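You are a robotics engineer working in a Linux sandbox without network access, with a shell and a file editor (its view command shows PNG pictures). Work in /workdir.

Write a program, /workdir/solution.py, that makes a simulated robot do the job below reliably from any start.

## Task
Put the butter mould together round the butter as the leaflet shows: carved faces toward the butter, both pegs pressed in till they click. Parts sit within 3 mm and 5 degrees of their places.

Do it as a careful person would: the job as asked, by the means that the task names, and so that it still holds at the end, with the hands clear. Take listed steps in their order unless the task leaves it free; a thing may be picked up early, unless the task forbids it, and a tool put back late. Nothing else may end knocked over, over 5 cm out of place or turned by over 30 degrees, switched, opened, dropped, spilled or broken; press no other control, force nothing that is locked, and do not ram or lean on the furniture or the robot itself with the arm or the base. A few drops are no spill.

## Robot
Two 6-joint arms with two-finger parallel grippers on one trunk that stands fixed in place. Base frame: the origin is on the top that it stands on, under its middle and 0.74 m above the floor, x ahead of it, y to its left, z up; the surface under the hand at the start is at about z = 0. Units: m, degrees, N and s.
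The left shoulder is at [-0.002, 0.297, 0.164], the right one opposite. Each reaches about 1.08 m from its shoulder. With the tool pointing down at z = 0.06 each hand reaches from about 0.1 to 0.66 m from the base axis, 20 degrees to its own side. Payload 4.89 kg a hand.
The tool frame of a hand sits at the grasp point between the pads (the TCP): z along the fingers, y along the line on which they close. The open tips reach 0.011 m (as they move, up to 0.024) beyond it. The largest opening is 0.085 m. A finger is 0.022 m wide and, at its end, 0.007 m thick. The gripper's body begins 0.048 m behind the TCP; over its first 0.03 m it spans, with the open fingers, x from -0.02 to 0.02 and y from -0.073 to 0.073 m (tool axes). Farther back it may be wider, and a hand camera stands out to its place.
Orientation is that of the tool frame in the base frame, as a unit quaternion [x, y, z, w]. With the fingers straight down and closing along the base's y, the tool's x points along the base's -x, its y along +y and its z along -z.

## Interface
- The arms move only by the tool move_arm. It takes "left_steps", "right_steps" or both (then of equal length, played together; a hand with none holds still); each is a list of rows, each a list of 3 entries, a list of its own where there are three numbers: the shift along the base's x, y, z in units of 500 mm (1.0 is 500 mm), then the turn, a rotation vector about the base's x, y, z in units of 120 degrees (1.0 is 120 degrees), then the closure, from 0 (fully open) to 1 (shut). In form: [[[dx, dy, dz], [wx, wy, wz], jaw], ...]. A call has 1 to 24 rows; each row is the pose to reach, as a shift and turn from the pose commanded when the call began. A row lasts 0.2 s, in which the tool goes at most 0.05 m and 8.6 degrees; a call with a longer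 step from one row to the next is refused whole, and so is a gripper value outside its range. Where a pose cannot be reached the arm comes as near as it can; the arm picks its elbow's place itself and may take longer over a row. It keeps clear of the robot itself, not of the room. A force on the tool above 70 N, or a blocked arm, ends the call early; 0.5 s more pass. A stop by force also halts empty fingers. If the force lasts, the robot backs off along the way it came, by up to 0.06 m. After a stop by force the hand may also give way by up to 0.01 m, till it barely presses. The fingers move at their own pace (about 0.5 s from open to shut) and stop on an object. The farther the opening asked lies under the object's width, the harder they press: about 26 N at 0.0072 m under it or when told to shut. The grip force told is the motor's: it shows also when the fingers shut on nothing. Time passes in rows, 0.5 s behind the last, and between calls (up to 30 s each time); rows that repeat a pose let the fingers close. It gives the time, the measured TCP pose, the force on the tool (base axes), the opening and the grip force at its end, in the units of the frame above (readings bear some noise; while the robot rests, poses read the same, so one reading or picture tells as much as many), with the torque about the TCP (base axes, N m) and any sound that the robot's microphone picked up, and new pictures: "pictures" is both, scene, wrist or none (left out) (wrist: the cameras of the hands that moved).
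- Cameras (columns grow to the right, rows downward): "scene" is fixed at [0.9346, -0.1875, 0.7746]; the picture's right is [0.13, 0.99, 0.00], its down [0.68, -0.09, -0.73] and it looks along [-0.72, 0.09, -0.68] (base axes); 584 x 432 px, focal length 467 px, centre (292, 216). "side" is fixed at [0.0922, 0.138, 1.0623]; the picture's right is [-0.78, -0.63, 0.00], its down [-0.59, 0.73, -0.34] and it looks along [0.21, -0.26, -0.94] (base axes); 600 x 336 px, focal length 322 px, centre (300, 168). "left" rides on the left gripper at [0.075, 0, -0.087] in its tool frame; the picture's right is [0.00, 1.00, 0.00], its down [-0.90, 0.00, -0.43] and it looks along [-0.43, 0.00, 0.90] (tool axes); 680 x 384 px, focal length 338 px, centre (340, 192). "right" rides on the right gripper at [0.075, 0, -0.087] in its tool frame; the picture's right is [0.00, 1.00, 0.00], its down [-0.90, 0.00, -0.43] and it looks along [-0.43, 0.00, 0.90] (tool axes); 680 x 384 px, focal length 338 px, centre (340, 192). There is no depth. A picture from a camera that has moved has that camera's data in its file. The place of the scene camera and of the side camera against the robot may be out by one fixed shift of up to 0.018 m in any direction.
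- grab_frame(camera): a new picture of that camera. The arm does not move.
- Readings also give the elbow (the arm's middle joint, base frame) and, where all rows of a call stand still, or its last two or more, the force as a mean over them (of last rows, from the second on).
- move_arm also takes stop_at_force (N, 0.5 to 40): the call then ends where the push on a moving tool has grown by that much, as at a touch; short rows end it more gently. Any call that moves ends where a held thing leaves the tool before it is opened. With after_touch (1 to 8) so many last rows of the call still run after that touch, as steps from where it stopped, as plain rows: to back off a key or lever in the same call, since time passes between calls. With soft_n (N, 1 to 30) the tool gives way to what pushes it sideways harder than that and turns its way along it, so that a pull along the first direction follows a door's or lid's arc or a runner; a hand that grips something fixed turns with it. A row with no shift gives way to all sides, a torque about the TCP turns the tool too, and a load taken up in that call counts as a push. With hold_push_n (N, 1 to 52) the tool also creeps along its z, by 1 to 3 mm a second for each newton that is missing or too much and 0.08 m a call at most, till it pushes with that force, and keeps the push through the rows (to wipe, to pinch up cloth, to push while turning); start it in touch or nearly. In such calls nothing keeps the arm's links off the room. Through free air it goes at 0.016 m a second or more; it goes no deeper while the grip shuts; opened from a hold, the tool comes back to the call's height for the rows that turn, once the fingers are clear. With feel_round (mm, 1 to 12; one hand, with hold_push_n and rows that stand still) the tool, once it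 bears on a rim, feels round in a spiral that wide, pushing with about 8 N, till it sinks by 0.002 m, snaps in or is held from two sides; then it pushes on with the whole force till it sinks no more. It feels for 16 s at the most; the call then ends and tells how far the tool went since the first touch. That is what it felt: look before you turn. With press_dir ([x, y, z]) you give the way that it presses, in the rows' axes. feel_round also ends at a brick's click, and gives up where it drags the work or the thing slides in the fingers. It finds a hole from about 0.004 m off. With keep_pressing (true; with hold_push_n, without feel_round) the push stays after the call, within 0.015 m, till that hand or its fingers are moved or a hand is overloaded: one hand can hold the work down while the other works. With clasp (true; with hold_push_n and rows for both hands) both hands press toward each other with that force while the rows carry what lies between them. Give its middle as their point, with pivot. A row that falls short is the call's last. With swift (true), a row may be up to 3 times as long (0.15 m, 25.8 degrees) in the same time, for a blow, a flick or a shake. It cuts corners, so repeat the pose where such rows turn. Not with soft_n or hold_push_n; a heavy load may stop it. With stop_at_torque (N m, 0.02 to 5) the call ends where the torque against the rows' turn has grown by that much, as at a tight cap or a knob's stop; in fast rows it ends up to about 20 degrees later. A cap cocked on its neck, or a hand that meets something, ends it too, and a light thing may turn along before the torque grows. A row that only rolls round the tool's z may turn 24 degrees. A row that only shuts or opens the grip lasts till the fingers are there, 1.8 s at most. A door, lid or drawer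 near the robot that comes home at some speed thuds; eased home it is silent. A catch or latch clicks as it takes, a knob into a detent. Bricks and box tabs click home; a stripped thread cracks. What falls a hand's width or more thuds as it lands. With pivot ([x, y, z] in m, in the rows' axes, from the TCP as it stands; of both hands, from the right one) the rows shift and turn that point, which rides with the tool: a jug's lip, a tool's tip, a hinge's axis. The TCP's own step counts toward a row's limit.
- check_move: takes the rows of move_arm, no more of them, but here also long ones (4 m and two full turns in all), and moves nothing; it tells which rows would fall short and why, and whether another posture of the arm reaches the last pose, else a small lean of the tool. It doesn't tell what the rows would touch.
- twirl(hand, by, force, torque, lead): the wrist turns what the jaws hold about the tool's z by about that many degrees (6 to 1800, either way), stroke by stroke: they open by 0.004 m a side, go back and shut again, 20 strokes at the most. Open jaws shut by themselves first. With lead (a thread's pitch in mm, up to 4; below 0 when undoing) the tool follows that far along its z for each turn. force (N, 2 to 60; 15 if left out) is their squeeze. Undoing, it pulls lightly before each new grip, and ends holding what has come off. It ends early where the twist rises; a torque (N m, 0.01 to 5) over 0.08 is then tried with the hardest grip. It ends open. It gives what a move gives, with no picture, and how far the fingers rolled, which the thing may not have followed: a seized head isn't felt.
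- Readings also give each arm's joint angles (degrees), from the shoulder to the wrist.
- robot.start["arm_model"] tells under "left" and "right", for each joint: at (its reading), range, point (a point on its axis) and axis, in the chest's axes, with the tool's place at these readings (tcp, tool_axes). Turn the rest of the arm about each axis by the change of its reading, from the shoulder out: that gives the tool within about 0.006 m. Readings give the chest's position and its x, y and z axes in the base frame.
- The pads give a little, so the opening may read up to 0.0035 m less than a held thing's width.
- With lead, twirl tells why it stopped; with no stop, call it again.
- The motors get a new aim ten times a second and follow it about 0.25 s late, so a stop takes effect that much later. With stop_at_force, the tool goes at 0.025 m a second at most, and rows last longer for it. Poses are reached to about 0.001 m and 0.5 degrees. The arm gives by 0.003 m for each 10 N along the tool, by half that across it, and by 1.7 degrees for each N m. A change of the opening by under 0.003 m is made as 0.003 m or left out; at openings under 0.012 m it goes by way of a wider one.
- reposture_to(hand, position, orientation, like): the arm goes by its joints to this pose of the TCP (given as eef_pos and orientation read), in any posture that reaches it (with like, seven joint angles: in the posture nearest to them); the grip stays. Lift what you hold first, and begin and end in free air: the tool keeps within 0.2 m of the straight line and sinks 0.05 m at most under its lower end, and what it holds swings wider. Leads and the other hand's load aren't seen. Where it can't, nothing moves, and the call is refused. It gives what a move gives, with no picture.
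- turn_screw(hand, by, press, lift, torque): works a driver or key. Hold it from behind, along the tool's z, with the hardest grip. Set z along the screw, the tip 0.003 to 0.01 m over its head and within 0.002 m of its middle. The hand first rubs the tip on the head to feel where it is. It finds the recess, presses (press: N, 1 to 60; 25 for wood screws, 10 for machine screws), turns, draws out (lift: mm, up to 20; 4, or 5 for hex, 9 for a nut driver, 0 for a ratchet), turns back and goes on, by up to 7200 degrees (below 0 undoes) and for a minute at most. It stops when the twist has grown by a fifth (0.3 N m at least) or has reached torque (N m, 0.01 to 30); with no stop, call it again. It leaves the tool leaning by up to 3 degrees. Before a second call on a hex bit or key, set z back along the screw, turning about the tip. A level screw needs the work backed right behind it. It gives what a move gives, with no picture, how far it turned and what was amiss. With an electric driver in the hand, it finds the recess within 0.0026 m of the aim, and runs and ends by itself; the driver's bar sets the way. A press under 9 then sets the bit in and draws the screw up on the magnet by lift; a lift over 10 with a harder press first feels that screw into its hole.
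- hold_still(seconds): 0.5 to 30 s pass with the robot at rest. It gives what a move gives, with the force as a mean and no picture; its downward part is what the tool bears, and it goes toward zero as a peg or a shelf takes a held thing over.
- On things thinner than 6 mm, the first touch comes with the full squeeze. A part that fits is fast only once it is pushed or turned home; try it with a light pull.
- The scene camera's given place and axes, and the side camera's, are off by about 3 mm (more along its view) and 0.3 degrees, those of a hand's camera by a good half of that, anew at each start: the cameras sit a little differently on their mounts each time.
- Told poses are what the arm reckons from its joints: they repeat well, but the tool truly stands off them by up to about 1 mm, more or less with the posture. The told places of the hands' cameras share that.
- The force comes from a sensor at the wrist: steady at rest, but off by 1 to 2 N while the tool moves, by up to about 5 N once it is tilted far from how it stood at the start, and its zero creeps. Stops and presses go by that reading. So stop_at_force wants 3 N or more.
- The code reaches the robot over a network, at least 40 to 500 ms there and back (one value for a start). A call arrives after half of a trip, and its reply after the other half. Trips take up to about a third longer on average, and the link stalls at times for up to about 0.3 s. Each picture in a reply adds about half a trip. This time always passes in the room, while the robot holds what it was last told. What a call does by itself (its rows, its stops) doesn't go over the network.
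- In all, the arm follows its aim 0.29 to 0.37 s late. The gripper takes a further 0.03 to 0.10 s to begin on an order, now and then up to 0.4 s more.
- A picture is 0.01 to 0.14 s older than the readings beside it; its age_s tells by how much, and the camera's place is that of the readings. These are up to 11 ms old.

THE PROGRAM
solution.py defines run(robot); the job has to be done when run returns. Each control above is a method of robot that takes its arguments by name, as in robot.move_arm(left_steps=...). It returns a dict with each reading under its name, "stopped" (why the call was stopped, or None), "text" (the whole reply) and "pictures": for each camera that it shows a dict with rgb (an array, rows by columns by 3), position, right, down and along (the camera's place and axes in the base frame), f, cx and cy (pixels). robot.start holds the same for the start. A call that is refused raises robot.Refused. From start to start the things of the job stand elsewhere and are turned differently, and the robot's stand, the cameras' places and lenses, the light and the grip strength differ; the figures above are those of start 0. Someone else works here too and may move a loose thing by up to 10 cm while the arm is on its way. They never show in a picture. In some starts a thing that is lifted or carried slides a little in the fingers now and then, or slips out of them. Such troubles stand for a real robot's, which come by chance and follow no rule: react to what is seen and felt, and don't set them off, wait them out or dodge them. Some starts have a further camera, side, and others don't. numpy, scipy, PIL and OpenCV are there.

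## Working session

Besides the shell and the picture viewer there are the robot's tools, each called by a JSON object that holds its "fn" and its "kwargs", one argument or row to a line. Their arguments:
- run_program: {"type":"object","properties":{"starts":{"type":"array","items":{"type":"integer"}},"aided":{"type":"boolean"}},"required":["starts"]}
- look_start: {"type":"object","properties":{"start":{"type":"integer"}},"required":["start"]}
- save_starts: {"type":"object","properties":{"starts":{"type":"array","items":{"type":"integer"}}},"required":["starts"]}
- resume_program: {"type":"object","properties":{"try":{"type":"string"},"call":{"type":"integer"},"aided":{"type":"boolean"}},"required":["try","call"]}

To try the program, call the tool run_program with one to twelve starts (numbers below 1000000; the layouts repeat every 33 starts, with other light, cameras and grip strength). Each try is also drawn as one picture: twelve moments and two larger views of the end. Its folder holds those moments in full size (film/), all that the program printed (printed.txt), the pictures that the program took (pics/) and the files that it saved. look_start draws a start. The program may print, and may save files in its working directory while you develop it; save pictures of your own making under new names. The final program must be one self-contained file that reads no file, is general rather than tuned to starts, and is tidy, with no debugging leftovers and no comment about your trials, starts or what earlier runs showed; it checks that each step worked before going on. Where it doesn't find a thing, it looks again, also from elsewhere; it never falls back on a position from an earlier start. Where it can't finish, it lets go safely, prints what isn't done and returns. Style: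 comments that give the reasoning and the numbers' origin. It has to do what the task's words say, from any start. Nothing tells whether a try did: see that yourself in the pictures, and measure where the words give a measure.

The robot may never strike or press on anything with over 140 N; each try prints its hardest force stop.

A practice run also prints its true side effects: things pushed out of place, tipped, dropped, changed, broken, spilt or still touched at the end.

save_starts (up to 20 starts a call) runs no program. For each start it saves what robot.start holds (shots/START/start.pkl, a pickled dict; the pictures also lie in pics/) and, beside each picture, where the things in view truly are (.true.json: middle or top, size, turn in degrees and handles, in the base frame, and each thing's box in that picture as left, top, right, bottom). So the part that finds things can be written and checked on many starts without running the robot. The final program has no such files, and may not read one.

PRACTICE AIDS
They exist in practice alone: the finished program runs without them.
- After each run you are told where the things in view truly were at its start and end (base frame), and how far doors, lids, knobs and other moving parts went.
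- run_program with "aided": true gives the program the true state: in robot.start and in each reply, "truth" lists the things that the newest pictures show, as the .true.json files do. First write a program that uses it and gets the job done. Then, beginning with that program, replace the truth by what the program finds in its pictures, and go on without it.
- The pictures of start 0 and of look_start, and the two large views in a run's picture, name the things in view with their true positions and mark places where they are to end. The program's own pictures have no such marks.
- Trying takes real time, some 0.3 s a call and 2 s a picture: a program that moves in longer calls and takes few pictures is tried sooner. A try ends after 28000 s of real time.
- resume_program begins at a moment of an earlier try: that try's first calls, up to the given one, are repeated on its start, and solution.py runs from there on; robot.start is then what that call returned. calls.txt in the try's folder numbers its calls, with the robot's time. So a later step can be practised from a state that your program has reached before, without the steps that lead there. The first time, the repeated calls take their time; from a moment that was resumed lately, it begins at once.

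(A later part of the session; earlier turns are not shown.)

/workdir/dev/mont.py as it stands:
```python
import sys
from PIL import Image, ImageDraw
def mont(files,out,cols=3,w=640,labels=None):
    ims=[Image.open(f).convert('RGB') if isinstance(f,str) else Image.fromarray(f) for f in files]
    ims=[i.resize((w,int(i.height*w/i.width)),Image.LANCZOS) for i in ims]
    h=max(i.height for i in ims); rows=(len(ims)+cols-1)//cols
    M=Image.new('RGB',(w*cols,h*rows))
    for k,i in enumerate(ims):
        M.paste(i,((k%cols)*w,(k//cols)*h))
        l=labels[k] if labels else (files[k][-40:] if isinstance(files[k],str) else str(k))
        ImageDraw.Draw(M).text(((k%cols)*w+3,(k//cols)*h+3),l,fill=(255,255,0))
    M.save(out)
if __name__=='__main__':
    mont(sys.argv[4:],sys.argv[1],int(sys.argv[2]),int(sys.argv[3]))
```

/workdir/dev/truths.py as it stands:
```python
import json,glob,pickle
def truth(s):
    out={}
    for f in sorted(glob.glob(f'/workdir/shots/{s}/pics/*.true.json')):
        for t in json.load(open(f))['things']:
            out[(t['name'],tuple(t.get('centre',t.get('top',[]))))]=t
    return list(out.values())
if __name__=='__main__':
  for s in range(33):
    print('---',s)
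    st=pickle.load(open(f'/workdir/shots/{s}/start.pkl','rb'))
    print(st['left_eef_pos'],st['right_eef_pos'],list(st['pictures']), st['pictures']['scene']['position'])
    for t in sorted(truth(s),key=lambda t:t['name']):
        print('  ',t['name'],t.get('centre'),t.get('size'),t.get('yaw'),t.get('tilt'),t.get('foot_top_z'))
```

```bash
cd /workdir && cat src/50_job.py; cat dev/build.sh dev/hook.py
```

```text
STEPS = [(BLOCK, shift(z=12 * MM), 24),
         (BUTTER, shift(z=42 * MM), 12),
         (WIDE, shift(0, 33.4 * MM, 18 * MM), 80),
         (WIDE, HALF_TURN @ shift(0, 33.4 * MM, 18 * MM), 80),
         (NARROW, turn(z=90) @ shift(0, 43.2 * MM, 18 * MM), 98),
         (NARROW, turn(z=-90) @ shift(0, 43.2 * MM, 18 * MM), 98),
         (HOOP, shift(z=78 * MM), 42),
         (PEG, shift(EAR * MM, 0, 12 * MM), 88),
         (PEG, shift(-EAR * MM, 0, 12 * MM), 88),
         (PLUNGER, shift(z=88 * MM), 26)]
LEVEL, FREE = (10, 10, 0.5, 0.5, 0.5, 15), (10, 10, 4, 12, 12, 15)


def grips(shape):
    # (x, tip height, width, yaws)
    table = {BLOCK: [(0, 17, 55, (0, 180)), (0, 17, 75, (90, 270))],
             BUTTER: [(0, 16, 52, (0, 180)), (0, 16, 72, (90, 270))],
             WIDE: [(0, 75, 10, (0, 180))], NARROW: [(0, 75, 10, (0, 180))],
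             HOOP: [(EAR, 2, 28, (0,)), (-EAR, 2, 28, (180,))],
             PEG: [(0, 84, 22, range(0, 360, 30))],
             PLUNGER: [(0, 38, 30, (0, 90, 180, 270))]}
    for rank, (x, tip, width, yaws) in enumerate(table[shape]):
        for yaw, pitch in itertools.product(yaws, (0, 15, -15)):
            yield (upright((x * MM, 0, (tip + 11 * abs(np.sin(pitch * DEG))) * MM), yaw) @ turn(y=pitch) @ shift(z=-tip_reach(width * MM)),
                   width * MM, (rank if shape is not HOOP else 0) + abs(pitch) / 15)


def hand_points(opening):
    points = []
    for hull in make_gripper(opening).hulls:
        rings = hull.reshape(-1, 4, 3)
        for low, high in zip(rings, rings[1:]):
            for k in np.linspace(0, 1, 4):
                ring = low + (high - low) * k
                points += [ring, (ring + np.roll(ring, 1, 0)) / 2]
    camera = np.mgrid[0.04:0.101:0.015, -0.03:0.031:0.015, -0.08:-0.079:1].reshape(3, -1).T
    return np.vstack(points + [camera])


class Moved(Setback):
    pass


class Job:
    def __init__(self, robot):
        self.arms = self.left, self.right = Arm(robot, "left"), Arm(robot, "right")
        self.foot, self.loose, self.holders, self.placed = None, [], [], []
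        self.active = None

    def things(self, but=None):
        return [t for t in [self.foot, *self.loose, *self.holders, *self.placed] if t is not None and t is not but]

    def use(self, arm):
        parking = {self.left: (25,), self.right: (-25, -60, -95, -130)}
        if self.active is not arm:
            other = self.left if arm is self.right else self.right
            other.swing(parking[other])
            if self.active:
                arm.swing(parking[arm][::-1])
            self.active = arm

    def search(self, shape, views, area=WORK_AREA):
        known = self.things()
        found = []
        for guess in propose(shape, [shift(z=BOARD_TOP)], views, known, area, 5):
            others = known + ([Thing(HOLDERS[shape], guess.pose)] if shape in HOLDERS else [])
            found.append(fit(guess, views, others, LEVEL if shape in (FOOT, *HOLDERS) else FREE, (12, 10, 6, 4, 3)))
        if not found:
            return None
        best = max(found, key=lambda f: f.quality)
        for yaw in (-10, 10):
            guess = Thing(shape, best.pose @ turn(z=yaw))
            others = known + ([Thing(HOLDERS[shape], guess.pose)] if shape in HOLDERS else [])
            found.append(fit(guess, views, others, LEVEL if shape in (FOOT, *HOLDERS) else FREE, (12, 10, 6, 4, 3)))
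        return max(found, key=lambda f: f.quality)

    def tour(self):
        views = {}
        for arm, stops in ((self.right, ((0.32, -0.55, 90), (0.30, -0.36, 20), (0.32, -0.30, 150), (0.36, -0.12, -40), (0.30, -0.15, 90))),
                           (self.left, ((0.30, 0.25, -90), (0.30, 0.08, -10), (0.32, 0.02, -160), (0.34, -0.14, 40), (0.28, -0.17, -90)))):
            self.use(arm)
            views[arm] = []
            arm.jaw = 0.0
            for x, y, yaw in stops:
                arm.follow(arm.route(upright((x, y, 0.27), yaw), 0.27))
                views[arm].append(arm.look())
        return views

    def survey(self):
        views = self.tour()
        for arm in self.arms:
            arm.camera.balance(views[arm])
        both = views[self.left] + views[self.right]
        self.foot = self.search(FOOT, both)
        for arm in self.arms:
            calibrate(arm.camera, views[arm], [self.foot], [])
        for shape in (HOOP, PLUNGER, BUTTER, PEG, PEG, WIDE, WIDE, NARROW, NARROW, BLOCK):
            part = self.search(shape, both)
            self.loose.append(part)
            if shape in HOLDERS:
                self.holders.append(Thing(HOLDERS[shape], part.pose))
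        for arm in self.arms:
            calibrate(arm.camera, views[arm], [self.foot] + [t for t in self.loose if t.shape in HOLDERS],
                      self.holders + [t for t in self.loose if t.shape not in HOLDERS])

    def clearance(self, tool, opening, but):
        points = apply(tool, hand_points(opening))
        return min(t.distance(points).min() for t in self.things(but))

    def height(self, part, grip):
        hang = (grip[2, 3] - part.shape.corners[:, 2]).max()
        return max(t.corners[:, 2].max() for t in self.things(part)) + 0.02 + hang

    def choose(self, part, seat):
        options = []
        spins = [turn(z=a) for a in (0, 90, 180, 270)]
        for arm, (grip, width, cost) in itertools.product(self.arms, grips(part.shape)):
            sames = [s for s in part.shape.alike if s[2, 2] > 0]
            if part.shape is PEG:
                sames = [s @ turn(z=-yaw_of(grip)) for s in spins]
            for same in sames:
                take, put = part.pose @ grip, self.foot.pose @ seat @ same @ grip
                room = self.clearance(take, min(FULL_OPENING, width + 0.02), part)
                (a, twist_a), (b, twist_b) = arm.wrist(take), arm.wrist(put)
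                if room > 2 * MM and max(abs(twist_a), abs(twist_b)) < 160:
                    options.append((cost + 3 * abs(arm.radius(take) - 0.5) + max(0, 0.02 - room) * 100 + (abs(twist_a) + abs(twist_b)) / 900, arm, grip, width, same))
        for _, arm, grip, width, same in sorted(options, key=lambda o: o[0]):
            self.use(arm)
            take, put = part.pose @ grip, self.foot.pose @ seat @ same @ grip
            height = self.height(part, grip)
            way = arm.route(at_height(take, height), height)
            carry = arm.across(at_height(take, height), at_height(put, height))
            if arm.reaches(way[::-8][::-1] + [take, at_height(take, height)] + carry[::-8][::-1] + [put]):
                return arm, grip, width, same
        raise Setback("no grip")

    def pick(self, arm, part, grip, width):
        height = self.height(part, grip)
        arm.jaw = 0.0
        above = part.pose @ grip @ shift(z=-0.12)
        arm.follow(arm.route(above, max(above[2, 3], height)))
        views = [arm.look()]
        slack = (6, 6, 1, 3, 3, 6) if part.shape in HOLDERS else (6, 6, 1.5, 4, 4, 8)
        for back in (0.045, None):
            seen = fit(part, views, self.things(part), slack, (20, 12, 8, 5, 3, 3))
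            if Sighting(part.shape, seen.pose, views[-1:], self.things(part)).quality < 0.5:
                raise Moved(part)
            part.pose = seen.pose
            if back:
                arm.jaw = max(0.0, 1 - (width + 0.02) / FULL_OPENING)
                arm.settle(part.pose @ grip @ shift(z=-back))
                views.append(arm.look())
        arm.move(part.pose @ grip @ shift(z=-0.035))
        arm.move(part.pose @ grip, 4 * MM, stop_at_force=8)
        arm.settle(part.pose @ grip)
        arm.open_to(width - (3 * MM if part.shape is BUTTER else 9 * MM))
        if abs(arm.opening - width + 1.5 * MM) > 3.5 * MM:
            raise Setback("missed")
        load = inverse(arm.pose) @ part.pose
        self.loose.remove(part)
        arm.look()
        arm.move(shift(z=0.03) @ arm.pose, 8 * MM)
        arm.move(at_height(arm.pose, height), 20 * MM)
        return load, height

    def find_foot(self, views, extra):
        seen = fit(self.foot, views, self.things(self.foot) + extra, (3, 3, 0.3, 0.1, 0.1, 1.5), (10, 6, 4, 3, 2))
        moved = seen.pose @ inverse(self.foot.pose)
        for thing in [self.foot, *self.placed]:
            thing.pose = moved @ thing.pose

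    def measure(self, arm, shape, load):
        view = arm.look()
        spin = 4 if shape in (HOOP, PLUNGER) else 0.5
        held = fit(Thing(shape, arm.pose @ load), [view], self.things(), (3, 0.7, 3, 0.7, 3, spin), (20, 12, 8, 5, 3, 3), arm.pose @ shift(z=0.015))
        self.find_foot([view], [held])
        return inverse(arm.pose) @ held.pose

    def assemble(self, shape, seat, lift):
        part = min((t for t in self.loose if t.shape is shape), key=lambda t: length(t.middle - self.foot.middle))
        for _ in range(3):
            arm, grip, width, same = self.choose(part, seat)
            try:
                load, height = self.pick(arm, part, grip, width)
                break
            except Moved:
                print("MOVED", shape.name)
                self.loose.remove(part)
                views = self.tour()
                part = self.search(shape, views[self.left] + views[self.right])
                self.loose.append(part)

        def tool(z, y=0):
            return self.foot.pose @ seat @ shift(0, y * MM, z * MM) @ same @ inverse(load)
        out = 1.5 if shape in (WIDE, NARROW) else 0
        arm.follow(arm.route(tool(lift, out), max(height, tool(lift)[2, 3])))
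        load = self.measure(arm, shape, load)
        arm.settle(tool(lift - 3, out))
        load = self.measure(arm, shape, load)
        arm.settle(tool(lift - 3, out))
        way = straight(arm.pose, tool(-3), 2 * MM)
        if out:
            way = straight(arm.pose, tool(22, out), 2.5 * MM) + straight(tool(22, out), tool(16), 2 * MM) + straight(tool(16), tool(-3), 1.5 * MM)
        stopped = arm.play(way, stop_at_force=6)
        print("   down:", bool(stopped), (inverse(self.foot.pose @ seat) @ arm.pose @ load)[:3, 3].round(4) / MM, arm.force)
        arm.look()
        self.placed.append(Thing(shape, arm.pose @ load))
        arm.open_to(width + 6 * MM)
        arm.move(shift(z=0.035) @ arm.pose, 8 * MM)
        if shape is PEG:
            arm.open_to(0)
            top = apply(self.placed[-1].pose, (0, 0, 0.104))
            over = upright(top + (0, 0, tip_reach(0) + 0.003), yaw_and_lean(arm.pose)[0])
            arm.settle(over)
            for k in range(8):
                arm.play(straight(arm.pose, shift(z=-0.004) @ arm.pose, 1.1 * MM))
                print("   press", round((arm.pose[2, 3] - tip_reach(0) - 0.104 - self.foot.pose[2, 3]) / MM, 1), arm.force, arm.reply["stopped"], {k: v for k, v in arm.reply.items() if not k.startswith(("left", "right", "chest", "text", "pictures", "truth", "time", "stopped"))})
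                if arm.force[2] > 50 or arm.reply.get('heard'):
                    break
            arm.play(straight(arm.pose, shift(z=0.05) @ arm.pose, 10 * MM))
        arm.jaw = 0.0
        arm.move(shift(z=0.04) @ arm.pose)
        view = arm.look()
        self.find_foot([view], [])
        seen = fit(self.placed[-1], [view], self.things(self.placed[-1]), (2, 2, 1, 1, 1, 2))
        self.placed[-1].pose = seen.pose
        print("   placed", shape.name, np.array(misfit(seen, self.foot.pose @ seat)) * [1000, 1])


def run(robot):
    job = Job(robot)
    job.survey()
    for step in STEPS:
        try:
            job.assemble(*step)
        except Setback as trouble:
            print("SETBACK", step[0].name, trouble)
            job.active.look()
            job.active.play(straight(job.active.pose, at_height(job.active.pose, 0.26)))
            job.active.look()
            return
#!/bin/sh
cd /workdir; if [ "$1" = final ]; then cat src/*.py > solution.py; else cat src/*.py dev/hook.py > solution.py; fi; python -c "import ast;ast.parse(open('/workdir/solution.py').read())"; wc -l solution.py


# ---- dev hook ----
import pickle as _pk, traceback as _tb, sys as _sys, time as _time
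np.set_printoptions(precision=1, suppress=True, linewidth=200)
_SHOTS = []
_LOG = open("log.txt", "w")
_print = print
def print(*a, **k):
    _print(*a, file=_LOG, flush=True)
    if not str(a[0]).startswith((" ", "survey", "cpu")): _print(*a)
def _look(self):
    rep = self.robot.grab_frame(camera=self.side)
    pic = dict(rep["pictures"][self.side])
    v = View(pic, self.camera, self.pose, self.opening)
    pic.update(tag=_sys._getframe(1).f_code.co_name, side=self.side, tp=self.pose[:3, 3].copy(), tR=self.pose[:3, :3].copy(), w=self.opening, truth=rep.get("truth"), mount=self.camera.mount, gain=self.camera.gain)
    v.index = len(_SHOTS); v.truth = rep.get("truth"); _SHOTS.append(pic)
    return v
Arm.look = _look
_FITS = []
_fit = fit
def fit(thing, views, others, slack, *a, **k):
    r = _fit(thing, views, others, slack, *a, **k)
    who = _sys._getframe(1).f_code.co_name
    if who not in ("search", "<listcomp>", "<genexpr>"):
        d = inverse(thing.pose) @ r.pose
        print(f"     {who} {thing.shape.name} v{[v.index for v in views]} e{r.edge_share:.2f} c{r.colour_share:.2f} n{r.seen:.0f} moved", d[:3, 3] / MM, turn_of(d))
        _FITS.append((who, thing.shape.name, thing.pose.copy(), r.pose.copy(), [v.index for v in views], [(o.shape.name, o.pose.copy()) for o in others], slack, a))
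    return r
_run = run
def run(robot):
    global _JOB
    _init = Job.__init__
    def init(self, robot):
        global _JOB
        _JOB = self; _init(self, robot)
    Job.__init__ = init
    _survey = Job.survey
    def survey(self, *a):
        r = _survey(self, *a)
        print("survey", " ".join(f"{t.shape.name[:4]}{getattr(t,'quality',0):.2f}" for t in [self.foot] + self.loose), *[(a.camera.mount[:3, 3] / MM, turn_of(a.camera.mount) * 10) for a in self.arms])
        return r
    Job.survey = survey
    _open = Arm.open_to
    def open_to(self, w):
        _open(self, w); print(f"     {self.side} grip {w/MM:.1f} -> {self.opening/MM:.1f} F{self.reply[self.side+'_finger_force']}", self.force, 't', self.reply['time'])
    Arm.open_to = open_to
    _read = Arm.read
    def read(self, reply):
        _read(self, reply)
        x = {k: v for k, v in reply.items() if v and not k.startswith(("left", "right", "chest", "text", "pictures", "truth", "time", "arm_model", "stopped ", "head")) and "as much as was asked" not in str(v)}
        if x: print("     REPLY", self.side, x, self.pose[:3, 3] / MM, self.force, round(self.opening / MM, 1), 't', reply['time'])
    Arm.read = read
    def reaches(self, poses):
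        try: t = self.robot.check_move(**self.steps(poses))["text"]
        except self.robot.Refused as e: t = "fall short REFUSED " + str(e)
        if "fall short" in t: print("     check", len(poses), t[:330])
        return "fall short" not in t
    Arm.reaches = reaches
    _follow = Arm.follow
    def follow(self, poses, **k):
        try: _follow(self, poses, **k)
        except Setback as e:
            if "short" in str(e):
                print("  SHORT", self.side, self.pose[:3, 3] / MM, poses[-1][:3, 3] / MM, self.reply[self.side + "_joint angles"]); self.reaches(poses[-1:])
            raise
    Arm.follow = follow
    try:
        _run(robot)
    except Exception:
        print('CRASH', _tb.format_exc()[-500:]); print(' ', _tb.format_exc())
    _pk.dump(_SHOTS, open("shots.pkl", "wb")); _pk.dump(_FITS, open("fits.pkl", "wb"))
    print("cpu", round(_time.process_time()))
```

```bash
cd /workdir; cat dev/common.py dev/fits.py dev/ev2.py; ls runs | head -80
```

```text
import sys,glob,pickle,json,os
sys.path.insert(0,'/workdir/dev')
from mont import mont
from truths import truth
for f in sorted(glob.glob('/workdir/src/*.py')): exec(compile(open(f).read(),f,'exec'))
np.set_printoptions(precision=2,suppress=True,linewidth=170)
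NAMES={'carved rosette block':BLOCK,'cold butter pat':BUTTER,'wide mould side':WIDE,'narrow mould side':NARROW,'mould hoop':HOOP,'butter plunger':PLUNGER,'locking peg':PEG,'butter mould foot':FOOT}
def true_things(tr):
    out=[]
    for t in tr:
        if t['name'] in NAMES:
            sh=NAMES[t['name']]; m=sh.middle.copy(); m[2]=t['size'][2]/2
            th=Thing(sh,shift(*t['centre'])@turn(z=t['yaw'])@shift(*-m)); th.tilt=t['tilt']; out.append(th)
    return out
def load_views(f):
    S=pickle.load(open(f,'rb')); cams={'left':Camera(),'right':Camera()}; V=[]
    for v in S:
        tool=np.eye(4); tool[:3,:3]=v['tR']; tool[:3,3]=v['tp']
        w=View(v,cams[v['side']],tool,v['w']); w.tag=v['tag']; w.side=v['side']; V.append(w)
    for k,c in cams.items(): c.balance([v for v in V if v.side==k and v.tag=='survey'])
    return V,cams
def draw(view,things,others=(),k=2,span=3):
    im=cv2.resize((255*np.clip((view.tones-14)/200,0,1)**.8).astype(np.uint8),None,fx=k,fy=k,interpolation=cv2.INTER_CUBIC)
    for t in things:
        m=match_edges(t,view,[o for o in list(things)+list(others) if o is not t],span)
        for p,r in zip(view.project(m[:,:3]),m):
            cv2.circle(im,tuple(np.round(p*k+(k-1)/2).astype(int)),2 if r[8] else 1,(0,255,0) if abs(r[6])<1.2 and r[7]>.15 else (255,0,255),-1)
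    return im[::-1,::-1].copy()
# fits.py RUN out cols width view_idx...   draws the fits made with these views
exec(open('/workdir/dev/common.py').read())
def load_run(run):
    S=pickle.load(open(run+'/shots.pkl','rb')); V=[]
    for v in S:
        c=Camera(); last=[u for u in S if u['side']==v['side']][-1]; c.mount=last['mount']; c.gain=last['gain']
        tool=np.eye(4); tool[:3,:3]=v['tR']; tool[:3,3]=v['tp']
        w=View(v,c,tool,v['w']); w.tag=v['tag']; w.side=v['side']; w.truth=v['truth']; V.append(w)
    for side in ('left','right'):
        vs=[v for v in V if v.side==side]
        if (vs[0].camera.gain==1).all():
            vs[0].camera.balance(vs[:5])
            for v in vs: v.camera=vs[0].camera
    return V,pickle.load(open(run+'/fits.pkl','rb'))
SH={s.name:s for s in (FOOT,BLOCK,BUTTER,WIDE,NARROW,HOOP,PEG,PLUNGER,*HOLDERS.values())}
if __name__=='__main__' and len(sys.argv)>4:
    run=sorted(glob.glob('/workdir/runs/'+sys.argv[1]+'*'))[-1]; V,F=load_run(run); ims=[]
    for k in map(int,sys.argv[5:]):
        fs=[f for f in F if f[4][-1]==k]
        th=[Thing(SH[f[1]],f[3]) for f in fs]
        ot=[Thing(SH[n],p) for n,p in fs[0][5] if n in SH and not any(n==f[1] and np.allclose(p,f[2],atol=.004) for f in fs)] if fs else []
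        ims.append(draw(V[k],th,ot))
    mont(ims,sys.argv[2],int(sys.argv[3]),int(sys.argv[4]),[f'{k} {V[int(k)].tag}' for k in sys.argv[5:]])
exec(open('/workdir/dev/common.py').read())
np.set_printoptions(precision=1)
SH={s.name:s for s in (FOOT,BLOCK,BUTTER,WIDE,NARROW,HOOP,PEG,PLUNGER,*HOLDERS.values())}
import collections
D=collections.defaultdict(list)
for g in sys.argv[1:]:
  for run in sorted(glob.glob('/workdir/runs/'+g+'*')):
    if not os.path.exists(run+'/shots.pkl'): continue
    S=pickle.load(open(run+'/shots.pkl','rb')); F=pickle.load(open(run+'/fits.pkl','rb')); E={}
    for who,name,p0,p1,ks,*_ in F:
        v=S[ks[-1]]; th=Thing(SH[name],p1); T=[t for t in true_things(v['truth']) if t.shape is th.shape and t.tilt<1]
        if not T: continue
        t=min(T,key=lambda t:length(t.middle-th.middle)); e=(th.middle-t.middle)@v['tR']/MM
        if length(e)>12: continue
        D[who,name,len(ks)].append(e); E[who,ks[-1]]=(name,e)
        if who=='find_foot' and ('measure',ks[-1]) in E: n,x=E['measure',ks[-1]]; D['rel',n,0].append(x-e)
for k in sorted(D): a=np.array(D[k]); print(*k,len(a),'mean',a.mean(0),'sd',a.std(0),'max',abs(a).max(0))
003_start15
004_start15
005_start0
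005_start16
005_start19
005_start2
005_start20
005_start22
005_start28
005_start29
005_start30
005_start32
005_start4
005_start9
008_start15
009_start15
010_start15
011_start15
012_start1
012_start10
012_start2
012_start3
012_start4
012_start5
012_start6
012_start7
012_start8
012_start9
013_start3
014_start3
015_start3
```

View /workdir/start0/pics/000_scene.png

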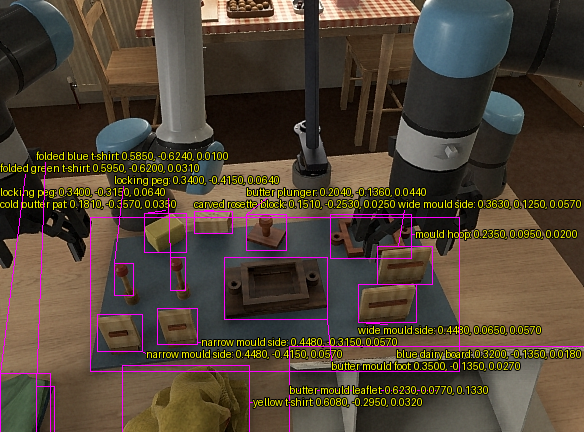

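```bash
cd /workdir && cat runs/012_start2/log.txt | cut -c1-170 | head -150; ls runs/012_start2
```

```text
survey foot0.60 hoop0.90 plun0.89 butt0.90 peg0.89 peg0.88 wide0.83 wide0.80 narr0.91 narr0.82 rose0.80 (array([2.2, 1. , 1.7]), array([-0.8,  0.9, -1.2])) (array([0.3, 0
     pick rosette block v[10] e0.89 c1.00 n72 moved [ 0.   1.  -0.6] [ 0.2 -1.3  0. ]
     pick rosette block v[10, 11] e0.90 c0.99 n144 moved [ 0.   0.1 -0.1] [0.1 0.1 0. ]
     left grip 46.0 -> 54.8 F26.6 [ 0.2 -0.9  0.8] t 108.6
     measure rosette block v[13] e0.84 c0.91 n52 moved [ 0.1 -0.3  0.4] [-0.2  0.1 -0. ]
     find_foot foot v[13] e0.83 c0.91 n85 moved [ 0.9  0.7 -0.2] [ 0. -0. -0.]
     measure rosette block v[14] e0.85 c0.90 n53 moved [-0.2 -0.  -0.1] [-0.1  0.  -0. ]
     find_foot foot v[14] e0.84 c0.90 n87 moved [-0.1  0.2  0. ] [-0. -0.  0.]
   down: True [-0.1 -0.4 -0.5] [ 0.5 -0.6  0.6]
     left grip 61.0 -> 60.8 F0.1 [ 0.7 -0.5  0.2] t 126.9
     find_foot foot v[16] e0.84 c0.89 n205 moved [ 0.  -0.3 -0. ] [-0.  0. -0.]
     assemble rosette block v[16] e0.94 c1.00 n60 moved [-0.5 -0.1  0.7] [-0.2  0.2  0. ]
   placed rosette block [0.8 0.2]
     pick butter v[17] e0.93 c1.00 n70 moved [ 1.   0.4 -0.4] [ 0.1 -0.3 -0.1]
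     pick butter v[17, 18] e0.95 c1.00 n138 moved [ 0.2  0.  -0.4] [ 0.1  0.  -0. ]
     left grip 49.0 -> 50.0 F3.8 [ 0.5 -0.2  0.8] t 145.4
     measure butter v[20] e0.60 c0.97 n44 moved [ 1.4 -0.8 -1. ] [0.1 0.2 0.1]
     find_foot foot v[20] e0.85 c0.89 n106 moved [ 0.   0.1 -0.1] [-0. -0. -0.]
     measure butter v[21] e0.60 c0.96 n44 moved [-0.2 -0.  -0. ] [0.  0.1 0. ]
     find_foot foot v[21] e0.85 c0.91 n108 moved [ 0.1 -0.1  0. ] [-0. -0. -0.]
   down: False [ 0.6  0.3 -1.4] [ 1.  -0.7  0.9]
     left grip 58.0 -> 58.0 F0.1 [ 0.6 -1.1  0.8] t 161.6
     find_foot foot v[23] e0.86 c0.89 n165 moved [-0.   0.1  0. ] [-0.  0.  0.]
     assemble butter v[23] e0.91 c1.00 n68 moved [-1.5  0.1  1. ] [-0.2 -0.  -0.1]
   placed butter [1.2 0.4]
     pick wide side v[24] e0.87 c0.85 n109 moved [0.3 0.7 0.2] [-0.1 -0.2  0. ]
     pick wide side v[24, 25] e0.87 c0.78 n211 moved [-0.  0. -0.] [-0.1 -0.  -0.1]
     left grip 1.0 -> 10.0 F30.0 [ 0.6 -0.4  0.3] t 180.2
     measure wide side v[27] e0.81 c0.78 n73 moved [ 0.  -0.3 -0.8] [ 0.   0.1 -0. ]
     find_foot foot v[27] e0.93 c0.86 n152 moved [-0.3 -0.2  0.1] [ 0.  0. -0.]
     measure wide side v[28] e0.84 c0.76 n72 moved [ 0.1  0.3 -0. ] [ 0.  -0.  -0.2]
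     find_foot foot v[28] e0.93 c0.91 n150 moved [0.2 0.3 0.1] [0. 0. 0.]
   down: True [-0.4  0.3  0.2] [ 0.4 -1.1  0.4]
     left grip 16.0 -> 16.0 F0.1 [ 0.4 -1.1 -0.1] t 203.5
     find_foot foot v[30] e0.92 c0.88 n177 moved [ 0.  0. -0.] [0. 0. 0.]
     assemble wide side v[30] e0.82 c0.87 n117 moved [-0.1 -0.2  0.4] [-0.3  0.2  0.2]
   placed wide side [0.8 0.2]
     check 11 left hand would fall short: row 4, 5, 6, 7 (row 4: joint 6 at its end (1 is at the shoulder); short by 0.016 m and 67.0 degrees; another posture of the arm 
     pick wide side v[31] e0.82 c0.96 n122 moved [1.1 1.4 0. ] [ 0.5 -0.2  0.1]
     pick wide side v[31, 32] e0.84 c0.94 n213 moved [ 0.  -0.3 -0.2] [-0.2  0.1 -0.1]
     left grip 1.0 -> 10.0 F29.6 [ 0.2 -0.7 -0.5] t 222.5
     measure wide side v[34] e0.86 c0.86 n71 moved [ 0.6 -0.5 -0.7] [-0.2 -0.1 -0.3]
     find_foot foot v[34] e0.83 c0.90 n104 moved [ 0.1 -0.   0.1] [-0. -0.  0.]
     measure wide side v[35] e0.85 c0.86 n73 moved [ 0.1 -0.1  0. ] [-0.1  0.  -0.1]
     find_foot foot v[35] e0.86 c0.90 n103 moved [-0.1 -0.1  0. ] [-0. -0. -0.]
   down: True [-0.4 -0.  -0. ] [ 0.1 -0.7  1.6]
     left grip 16.0 -> 16.0 F0.1 [ 0.  -0.5  0.7] t 250.3
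     find_foot foot v[37] e0.87 c0.85 n132 moved [ 0.1 -0.1  0. ] [-0. -0.  0.]
     assemble wide side v[37] e0.86 c0.95 n105 moved [-0.6  0.1  0.5] [-0.3  0.4  0.3]
   placed wide side [0.8 0.5]
     pick narrow side v[38] e0.81 c0.91 n62 moved [-0.1  0.2  0.2] [0.1 0.6 0.1]
     pick narrow side v[38, 39] e0.84 c0.91 n116 moved [ 0.1 -0.1  0. ] [-0.1 -0.4 -0. ]
     right grip 1.0 -> 10.0 F30.2 [-0.3 -0.1  0. ] t 281.7
     measure narrow side v[41] e0.89 c0.92 n50 moved [0.4 1.1 1. ] [ 0.  -0.3 -0.2]
     find_foot foot v[41] e0.78 c0.86 n200 moved [-1.1 -0.1 -0.1] [ 0.   0.  -0.4]
     measure narrow side v[42] e0.90 c0.92 n57 moved [ 0.1 -0.2  0.5] [-0.1 -0.1  0.1]
     find_foot foot v[42] e0.76 c0.85 n198 moved [-0.1 -0.2 -0.1] [-0.   0.  -0.1]
   down: True [-0.3 -0.2  3.1] [-0.2 -0.4  1.3]
     right grip 16.0 -> 16.0 F0.0 [-0.3 -0.4  1.1] t 306.9
     find_foot foot v[44] e0.78 c0.86 n196 moved [-0.   0.  -0.1] [-0.   0.   0.4]
     assemble narrow side v[44] e0.80 c0.94 n42 moved [ 0.   0.3 -0. ] [ 0.2 -0.1 -0.2]
   placed narrow side [3.1 0.3]
     pick narrow side v[45] e0.81 c0.92 n62 moved [0.2 0.1 0.2] [-0.  -0.8 -0.2]
     pick narrow side v[45, 46] e0.83 c0.92 n118 moved [-0.   0.   0.5] [0.  0.2 0.1]
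     right grip 1.0 -> 10.0 F29.6 [ 0.1 -0.6  0.1] t 327.5
     measure narrow side v[48] e0.83 c0.90 n54 moved [ 1.4 -1.1  0.2] [ 0.2  0.2 -0.3]
     find_foot foot v[48] e0.81 c0.89 n187 moved [-0.   0.8 -0.1] [ 0.   0.  -0.3]
     measure narrow side v[49] e0.86 c0.91 n50 moved [0.2 0.3 0.1] [0.1 0.2 0.1]
     find_foot foot v[49] e0.86 c0.86 n192 moved [ 0.2 -0.7 -0.1] [-0.  -0.   0.5]
   down: True [0.  0.2 2.9] [-0.2 -0.4  1.3]
     right grip 16.0 -> 16.0 F0.0 [0.  0.1 0.7] t 353.1
     find_foot foot v[51] e0.82 c0.88 n182 moved [-0.3 -0.5  0.1] [-0.  0.  0.]
     assemble narrow side v[51] e0.77 c0.93 n35 moved [ 0.2 -0.  -0. ] [ 0.1 -0.1  0.1]
   placed narrow side [2.9 0.6]
     pick hoop v[52] e0.94 c0.97 n147 moved [-0.6  0.1 -0.4] [-0.2  0.3  0. ]
     pick hoop v[52, 53] e0.93 c0.97 n285 moved [ 0.1 -0.1 -0. ] [-0.4 -0.1 -0.1]
     right grip 19.0 -> 28.0 F23.9 [ 0.3 -0.2  0.4] t 373.3
     measure hoop v[55] e0.94 c0.86 n110 moved [ 1.9 -0.  -0.4] [ 0.5 -0.2  0.7]
     find_foot foot v[55] e0.67 c0.76 n9 moved [-0.   0.2 -0. ] [-0. -0. -0.]
     measure hoop v[56] e0.94 c0.87 n110 moved [-0.3  0.1 -0. ] [ 0.1 -0.1 -0. ]
     find_foot foot v[56] e0.56 c0.73 n6 moved [-0.  0.  0.] [-0.  0. -0.]
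   down: False [-0.5 -0.4 -1.1] [-1.   0.6  5.4]
     right grip 34.0 -> 34.0 F0.1 [-0.2 -0.4  1. ] t 395.0
     find_foot foot v[58] e0.85 c0.26 n22 moved [ 0.5  0.1 -0. ] [ 0.  -0.  -0.1]
     assemble hoop v[58] e0.94 c0.89 n82 moved [ 0.4 -0.2  1. ] [0.  0.1 0.1]
   placed hoop [0.9 0.3]
     pick peg v[59] e0.83 c0.65 n33 moved [ 0.5 -1.  -0.2] [-0.5 -0.3 -0. ]
     pick peg v[59, 60] e0.87 c0.73 n70 moved [-0.1 -0.9 -0.5] [-0.4  0.1 -0. ]
     right grip 13.0 -> 22.0 F24.0 [-0.4 -0.3  0.2] t 417.1
     measure peg v[62] e0.86 c0.96 n55 moved [ 0.7  0.1 -1.2] [1.1 0.1 0. ]
     find_foot foot v[62] e0.83 c0.86 n154 moved [-0.2 -0.4  0. ] [ 0.  -0.   0.1]
     measure peg v[63] e0.85 c0.95 n56 moved [-0.4 -0.  -0.6] [ 0.1  0.2 -0. ]
     find_foot foot v[63] e0.82 c0.85 n156 moved [ 0. -0.  0.] [-0.   0.   0.1]
   down: True [-0.1  0.8  0.2] [ 0.  -0.6  1.4]
     right grip 28.0 -> 27.6 F0.0 [-0.2 -0.7  0.4] t 440.5
     right grip 0.0 -> 0.0 F24.3 [-0.7  0.1 -0.4] t 443.6
   press 14.3 [-1.   0.1  7.9] None {}
     REPLY right {'heard': 'snap'} [ 350.9 -211.5  151.4] [-2.3 -0.2 16.3] 0.0 t 449.7
   press 13.1 [-2.3 -0.2 16.3] None {'heard': 'snap'}
     find_foot foot v[65] e0.78 c0.91 n158 moved [ 0.1  1.  -0. ] [ 0.  -0.  -0.7]
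     assemble peg v[65] e0.77 c0.58 n30 moved [-0.1 -0.2 -0.2] [-0.2  0.1 -0. ]
   placed peg [0.8 0. ]
     pick peg v[66] e0.84 c0.76 n32 moved [ 0.4  1.6 -0.2] [ 0.7 -0.2 -0. ]
     pick peg v[66, 67] e0.88 c0.80 n68 moved [ 0.7  0.7 -0.5] [ 0.4 -0.3 -0. ]
     right grip 13.0 -> 22.0 F24.2 [-0.2 -0.8  1.1] t 468.5
     measure peg v[69] e0.84 c0.97 n54 moved [-0.4 -1.3 -0.9] [-1.2  0.4 -0. ]
     find_foot foot v[69] e0.85 c0.81 n151 moved [-0.3 -1.2  0. ] [0.  0.  0.5]
     measure peg v[70] e0.88 c0.97 n55 moved [-0.3  0.5 -0.2] [-0.1  0.1  0. ]
     find_foot foot v[70] e0.83 c0.90 n151 moved [-0.   0.3 -0. ] [-0.   0.   0.1]
   down: True [-0.9 -0.1  0.1] [-0.2 -0.6  1.6]
     right grip 28.0 -> 27.6 F0.0 [-0.5 -0.2  0.2] t 493.8
     right grip 0.0 -> 0.0 F24.5 [-0.2 -0.3 -0.2] t 496.9
   press 14.3 [-0.4 -0.4  7.9] None {}
   press 14.2 [-1.1 -0.3 17.3] None {}
     REPLY right {'heard': 'snap'} [350.  -54.5 151.3] [-2.7 -2.3 25.2] 0.0 t 504.6
   press 13.0 [-2.7 -2.3 25.2] None {'heard': 'snap'}
     find_foot foot v[72] e0.85 c0.87 n153 moved [-0.3  0.2  0. ] [ 0.  0. -0.]
     assemble peg v[72] e0.84 c0.62 n29 moved [ 0.9  0.4 -0.1] [ 0.1 -0.  -0. ]
   placed peg [0.6 0. ]
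     pick plunger v[73] e0.90 c1.00 n75 moved [-0.6 -0.9 -0.5] [-0.2 -0.3 -0.6]
     pick plunger v[73, 74] e0.91 c1.00 n151 moved [ 0.1  0.2 -0.5] [0.1 0.  0.1]
     left grip 21.0 -> 29.6 F23.9 [0.9 0.7 0.7] t 537.4
     measure plunger v[76] e0.88 c0.98 n60 moved [ 0.5  0.1 -0.2] [ 0.6 -0.2 -0.1]
     find_foot foot v[76] e0.82 c0.91 n151 moved [ 1.1  0.7 -0.2] [ 0.  -0.  -0.1]
     measure plunger v[77] e0.86 c0.98 n60 moved [-0.2 -0.2 -0. ] [ 0.1 -0.1  0.1]
     find_foot foot v[77] e0.71 c0.90 n145 moved [ 0.5  1.1 -0.1] [ 0.  -0.  -0.5]
   down: False [ 0.1 -0.3 -1.7] [-0.7 -0.7  1.7]
     left grip 36.0 -> 36.4 F0.1 [-0.3 -0.7 -0.1] t 555.6
     find_foot foot v[79] e0.49 c0.71 n7 moved [-0.9 -0.6 -0. ] [ 0.  -0.  -0.3]
     assemble plunger v[79] e0.83 c0.97 n46 moved [-0.8 -1.1  0.5] [-0.7  0.4  0.7]
   placed plunger [1.6 1. ]
cpu 33
calls.txt
film
film.png
fits.pkl
log.txt
pics
printed.txt
shots.pkl
solution.py
```

```bash
cd /workdir && python dev/fits.py 012_start2 /tmp/a.png 3 620 18 21 28 39 42 44 56 60 63 && echo ok
```

```text
ok
```

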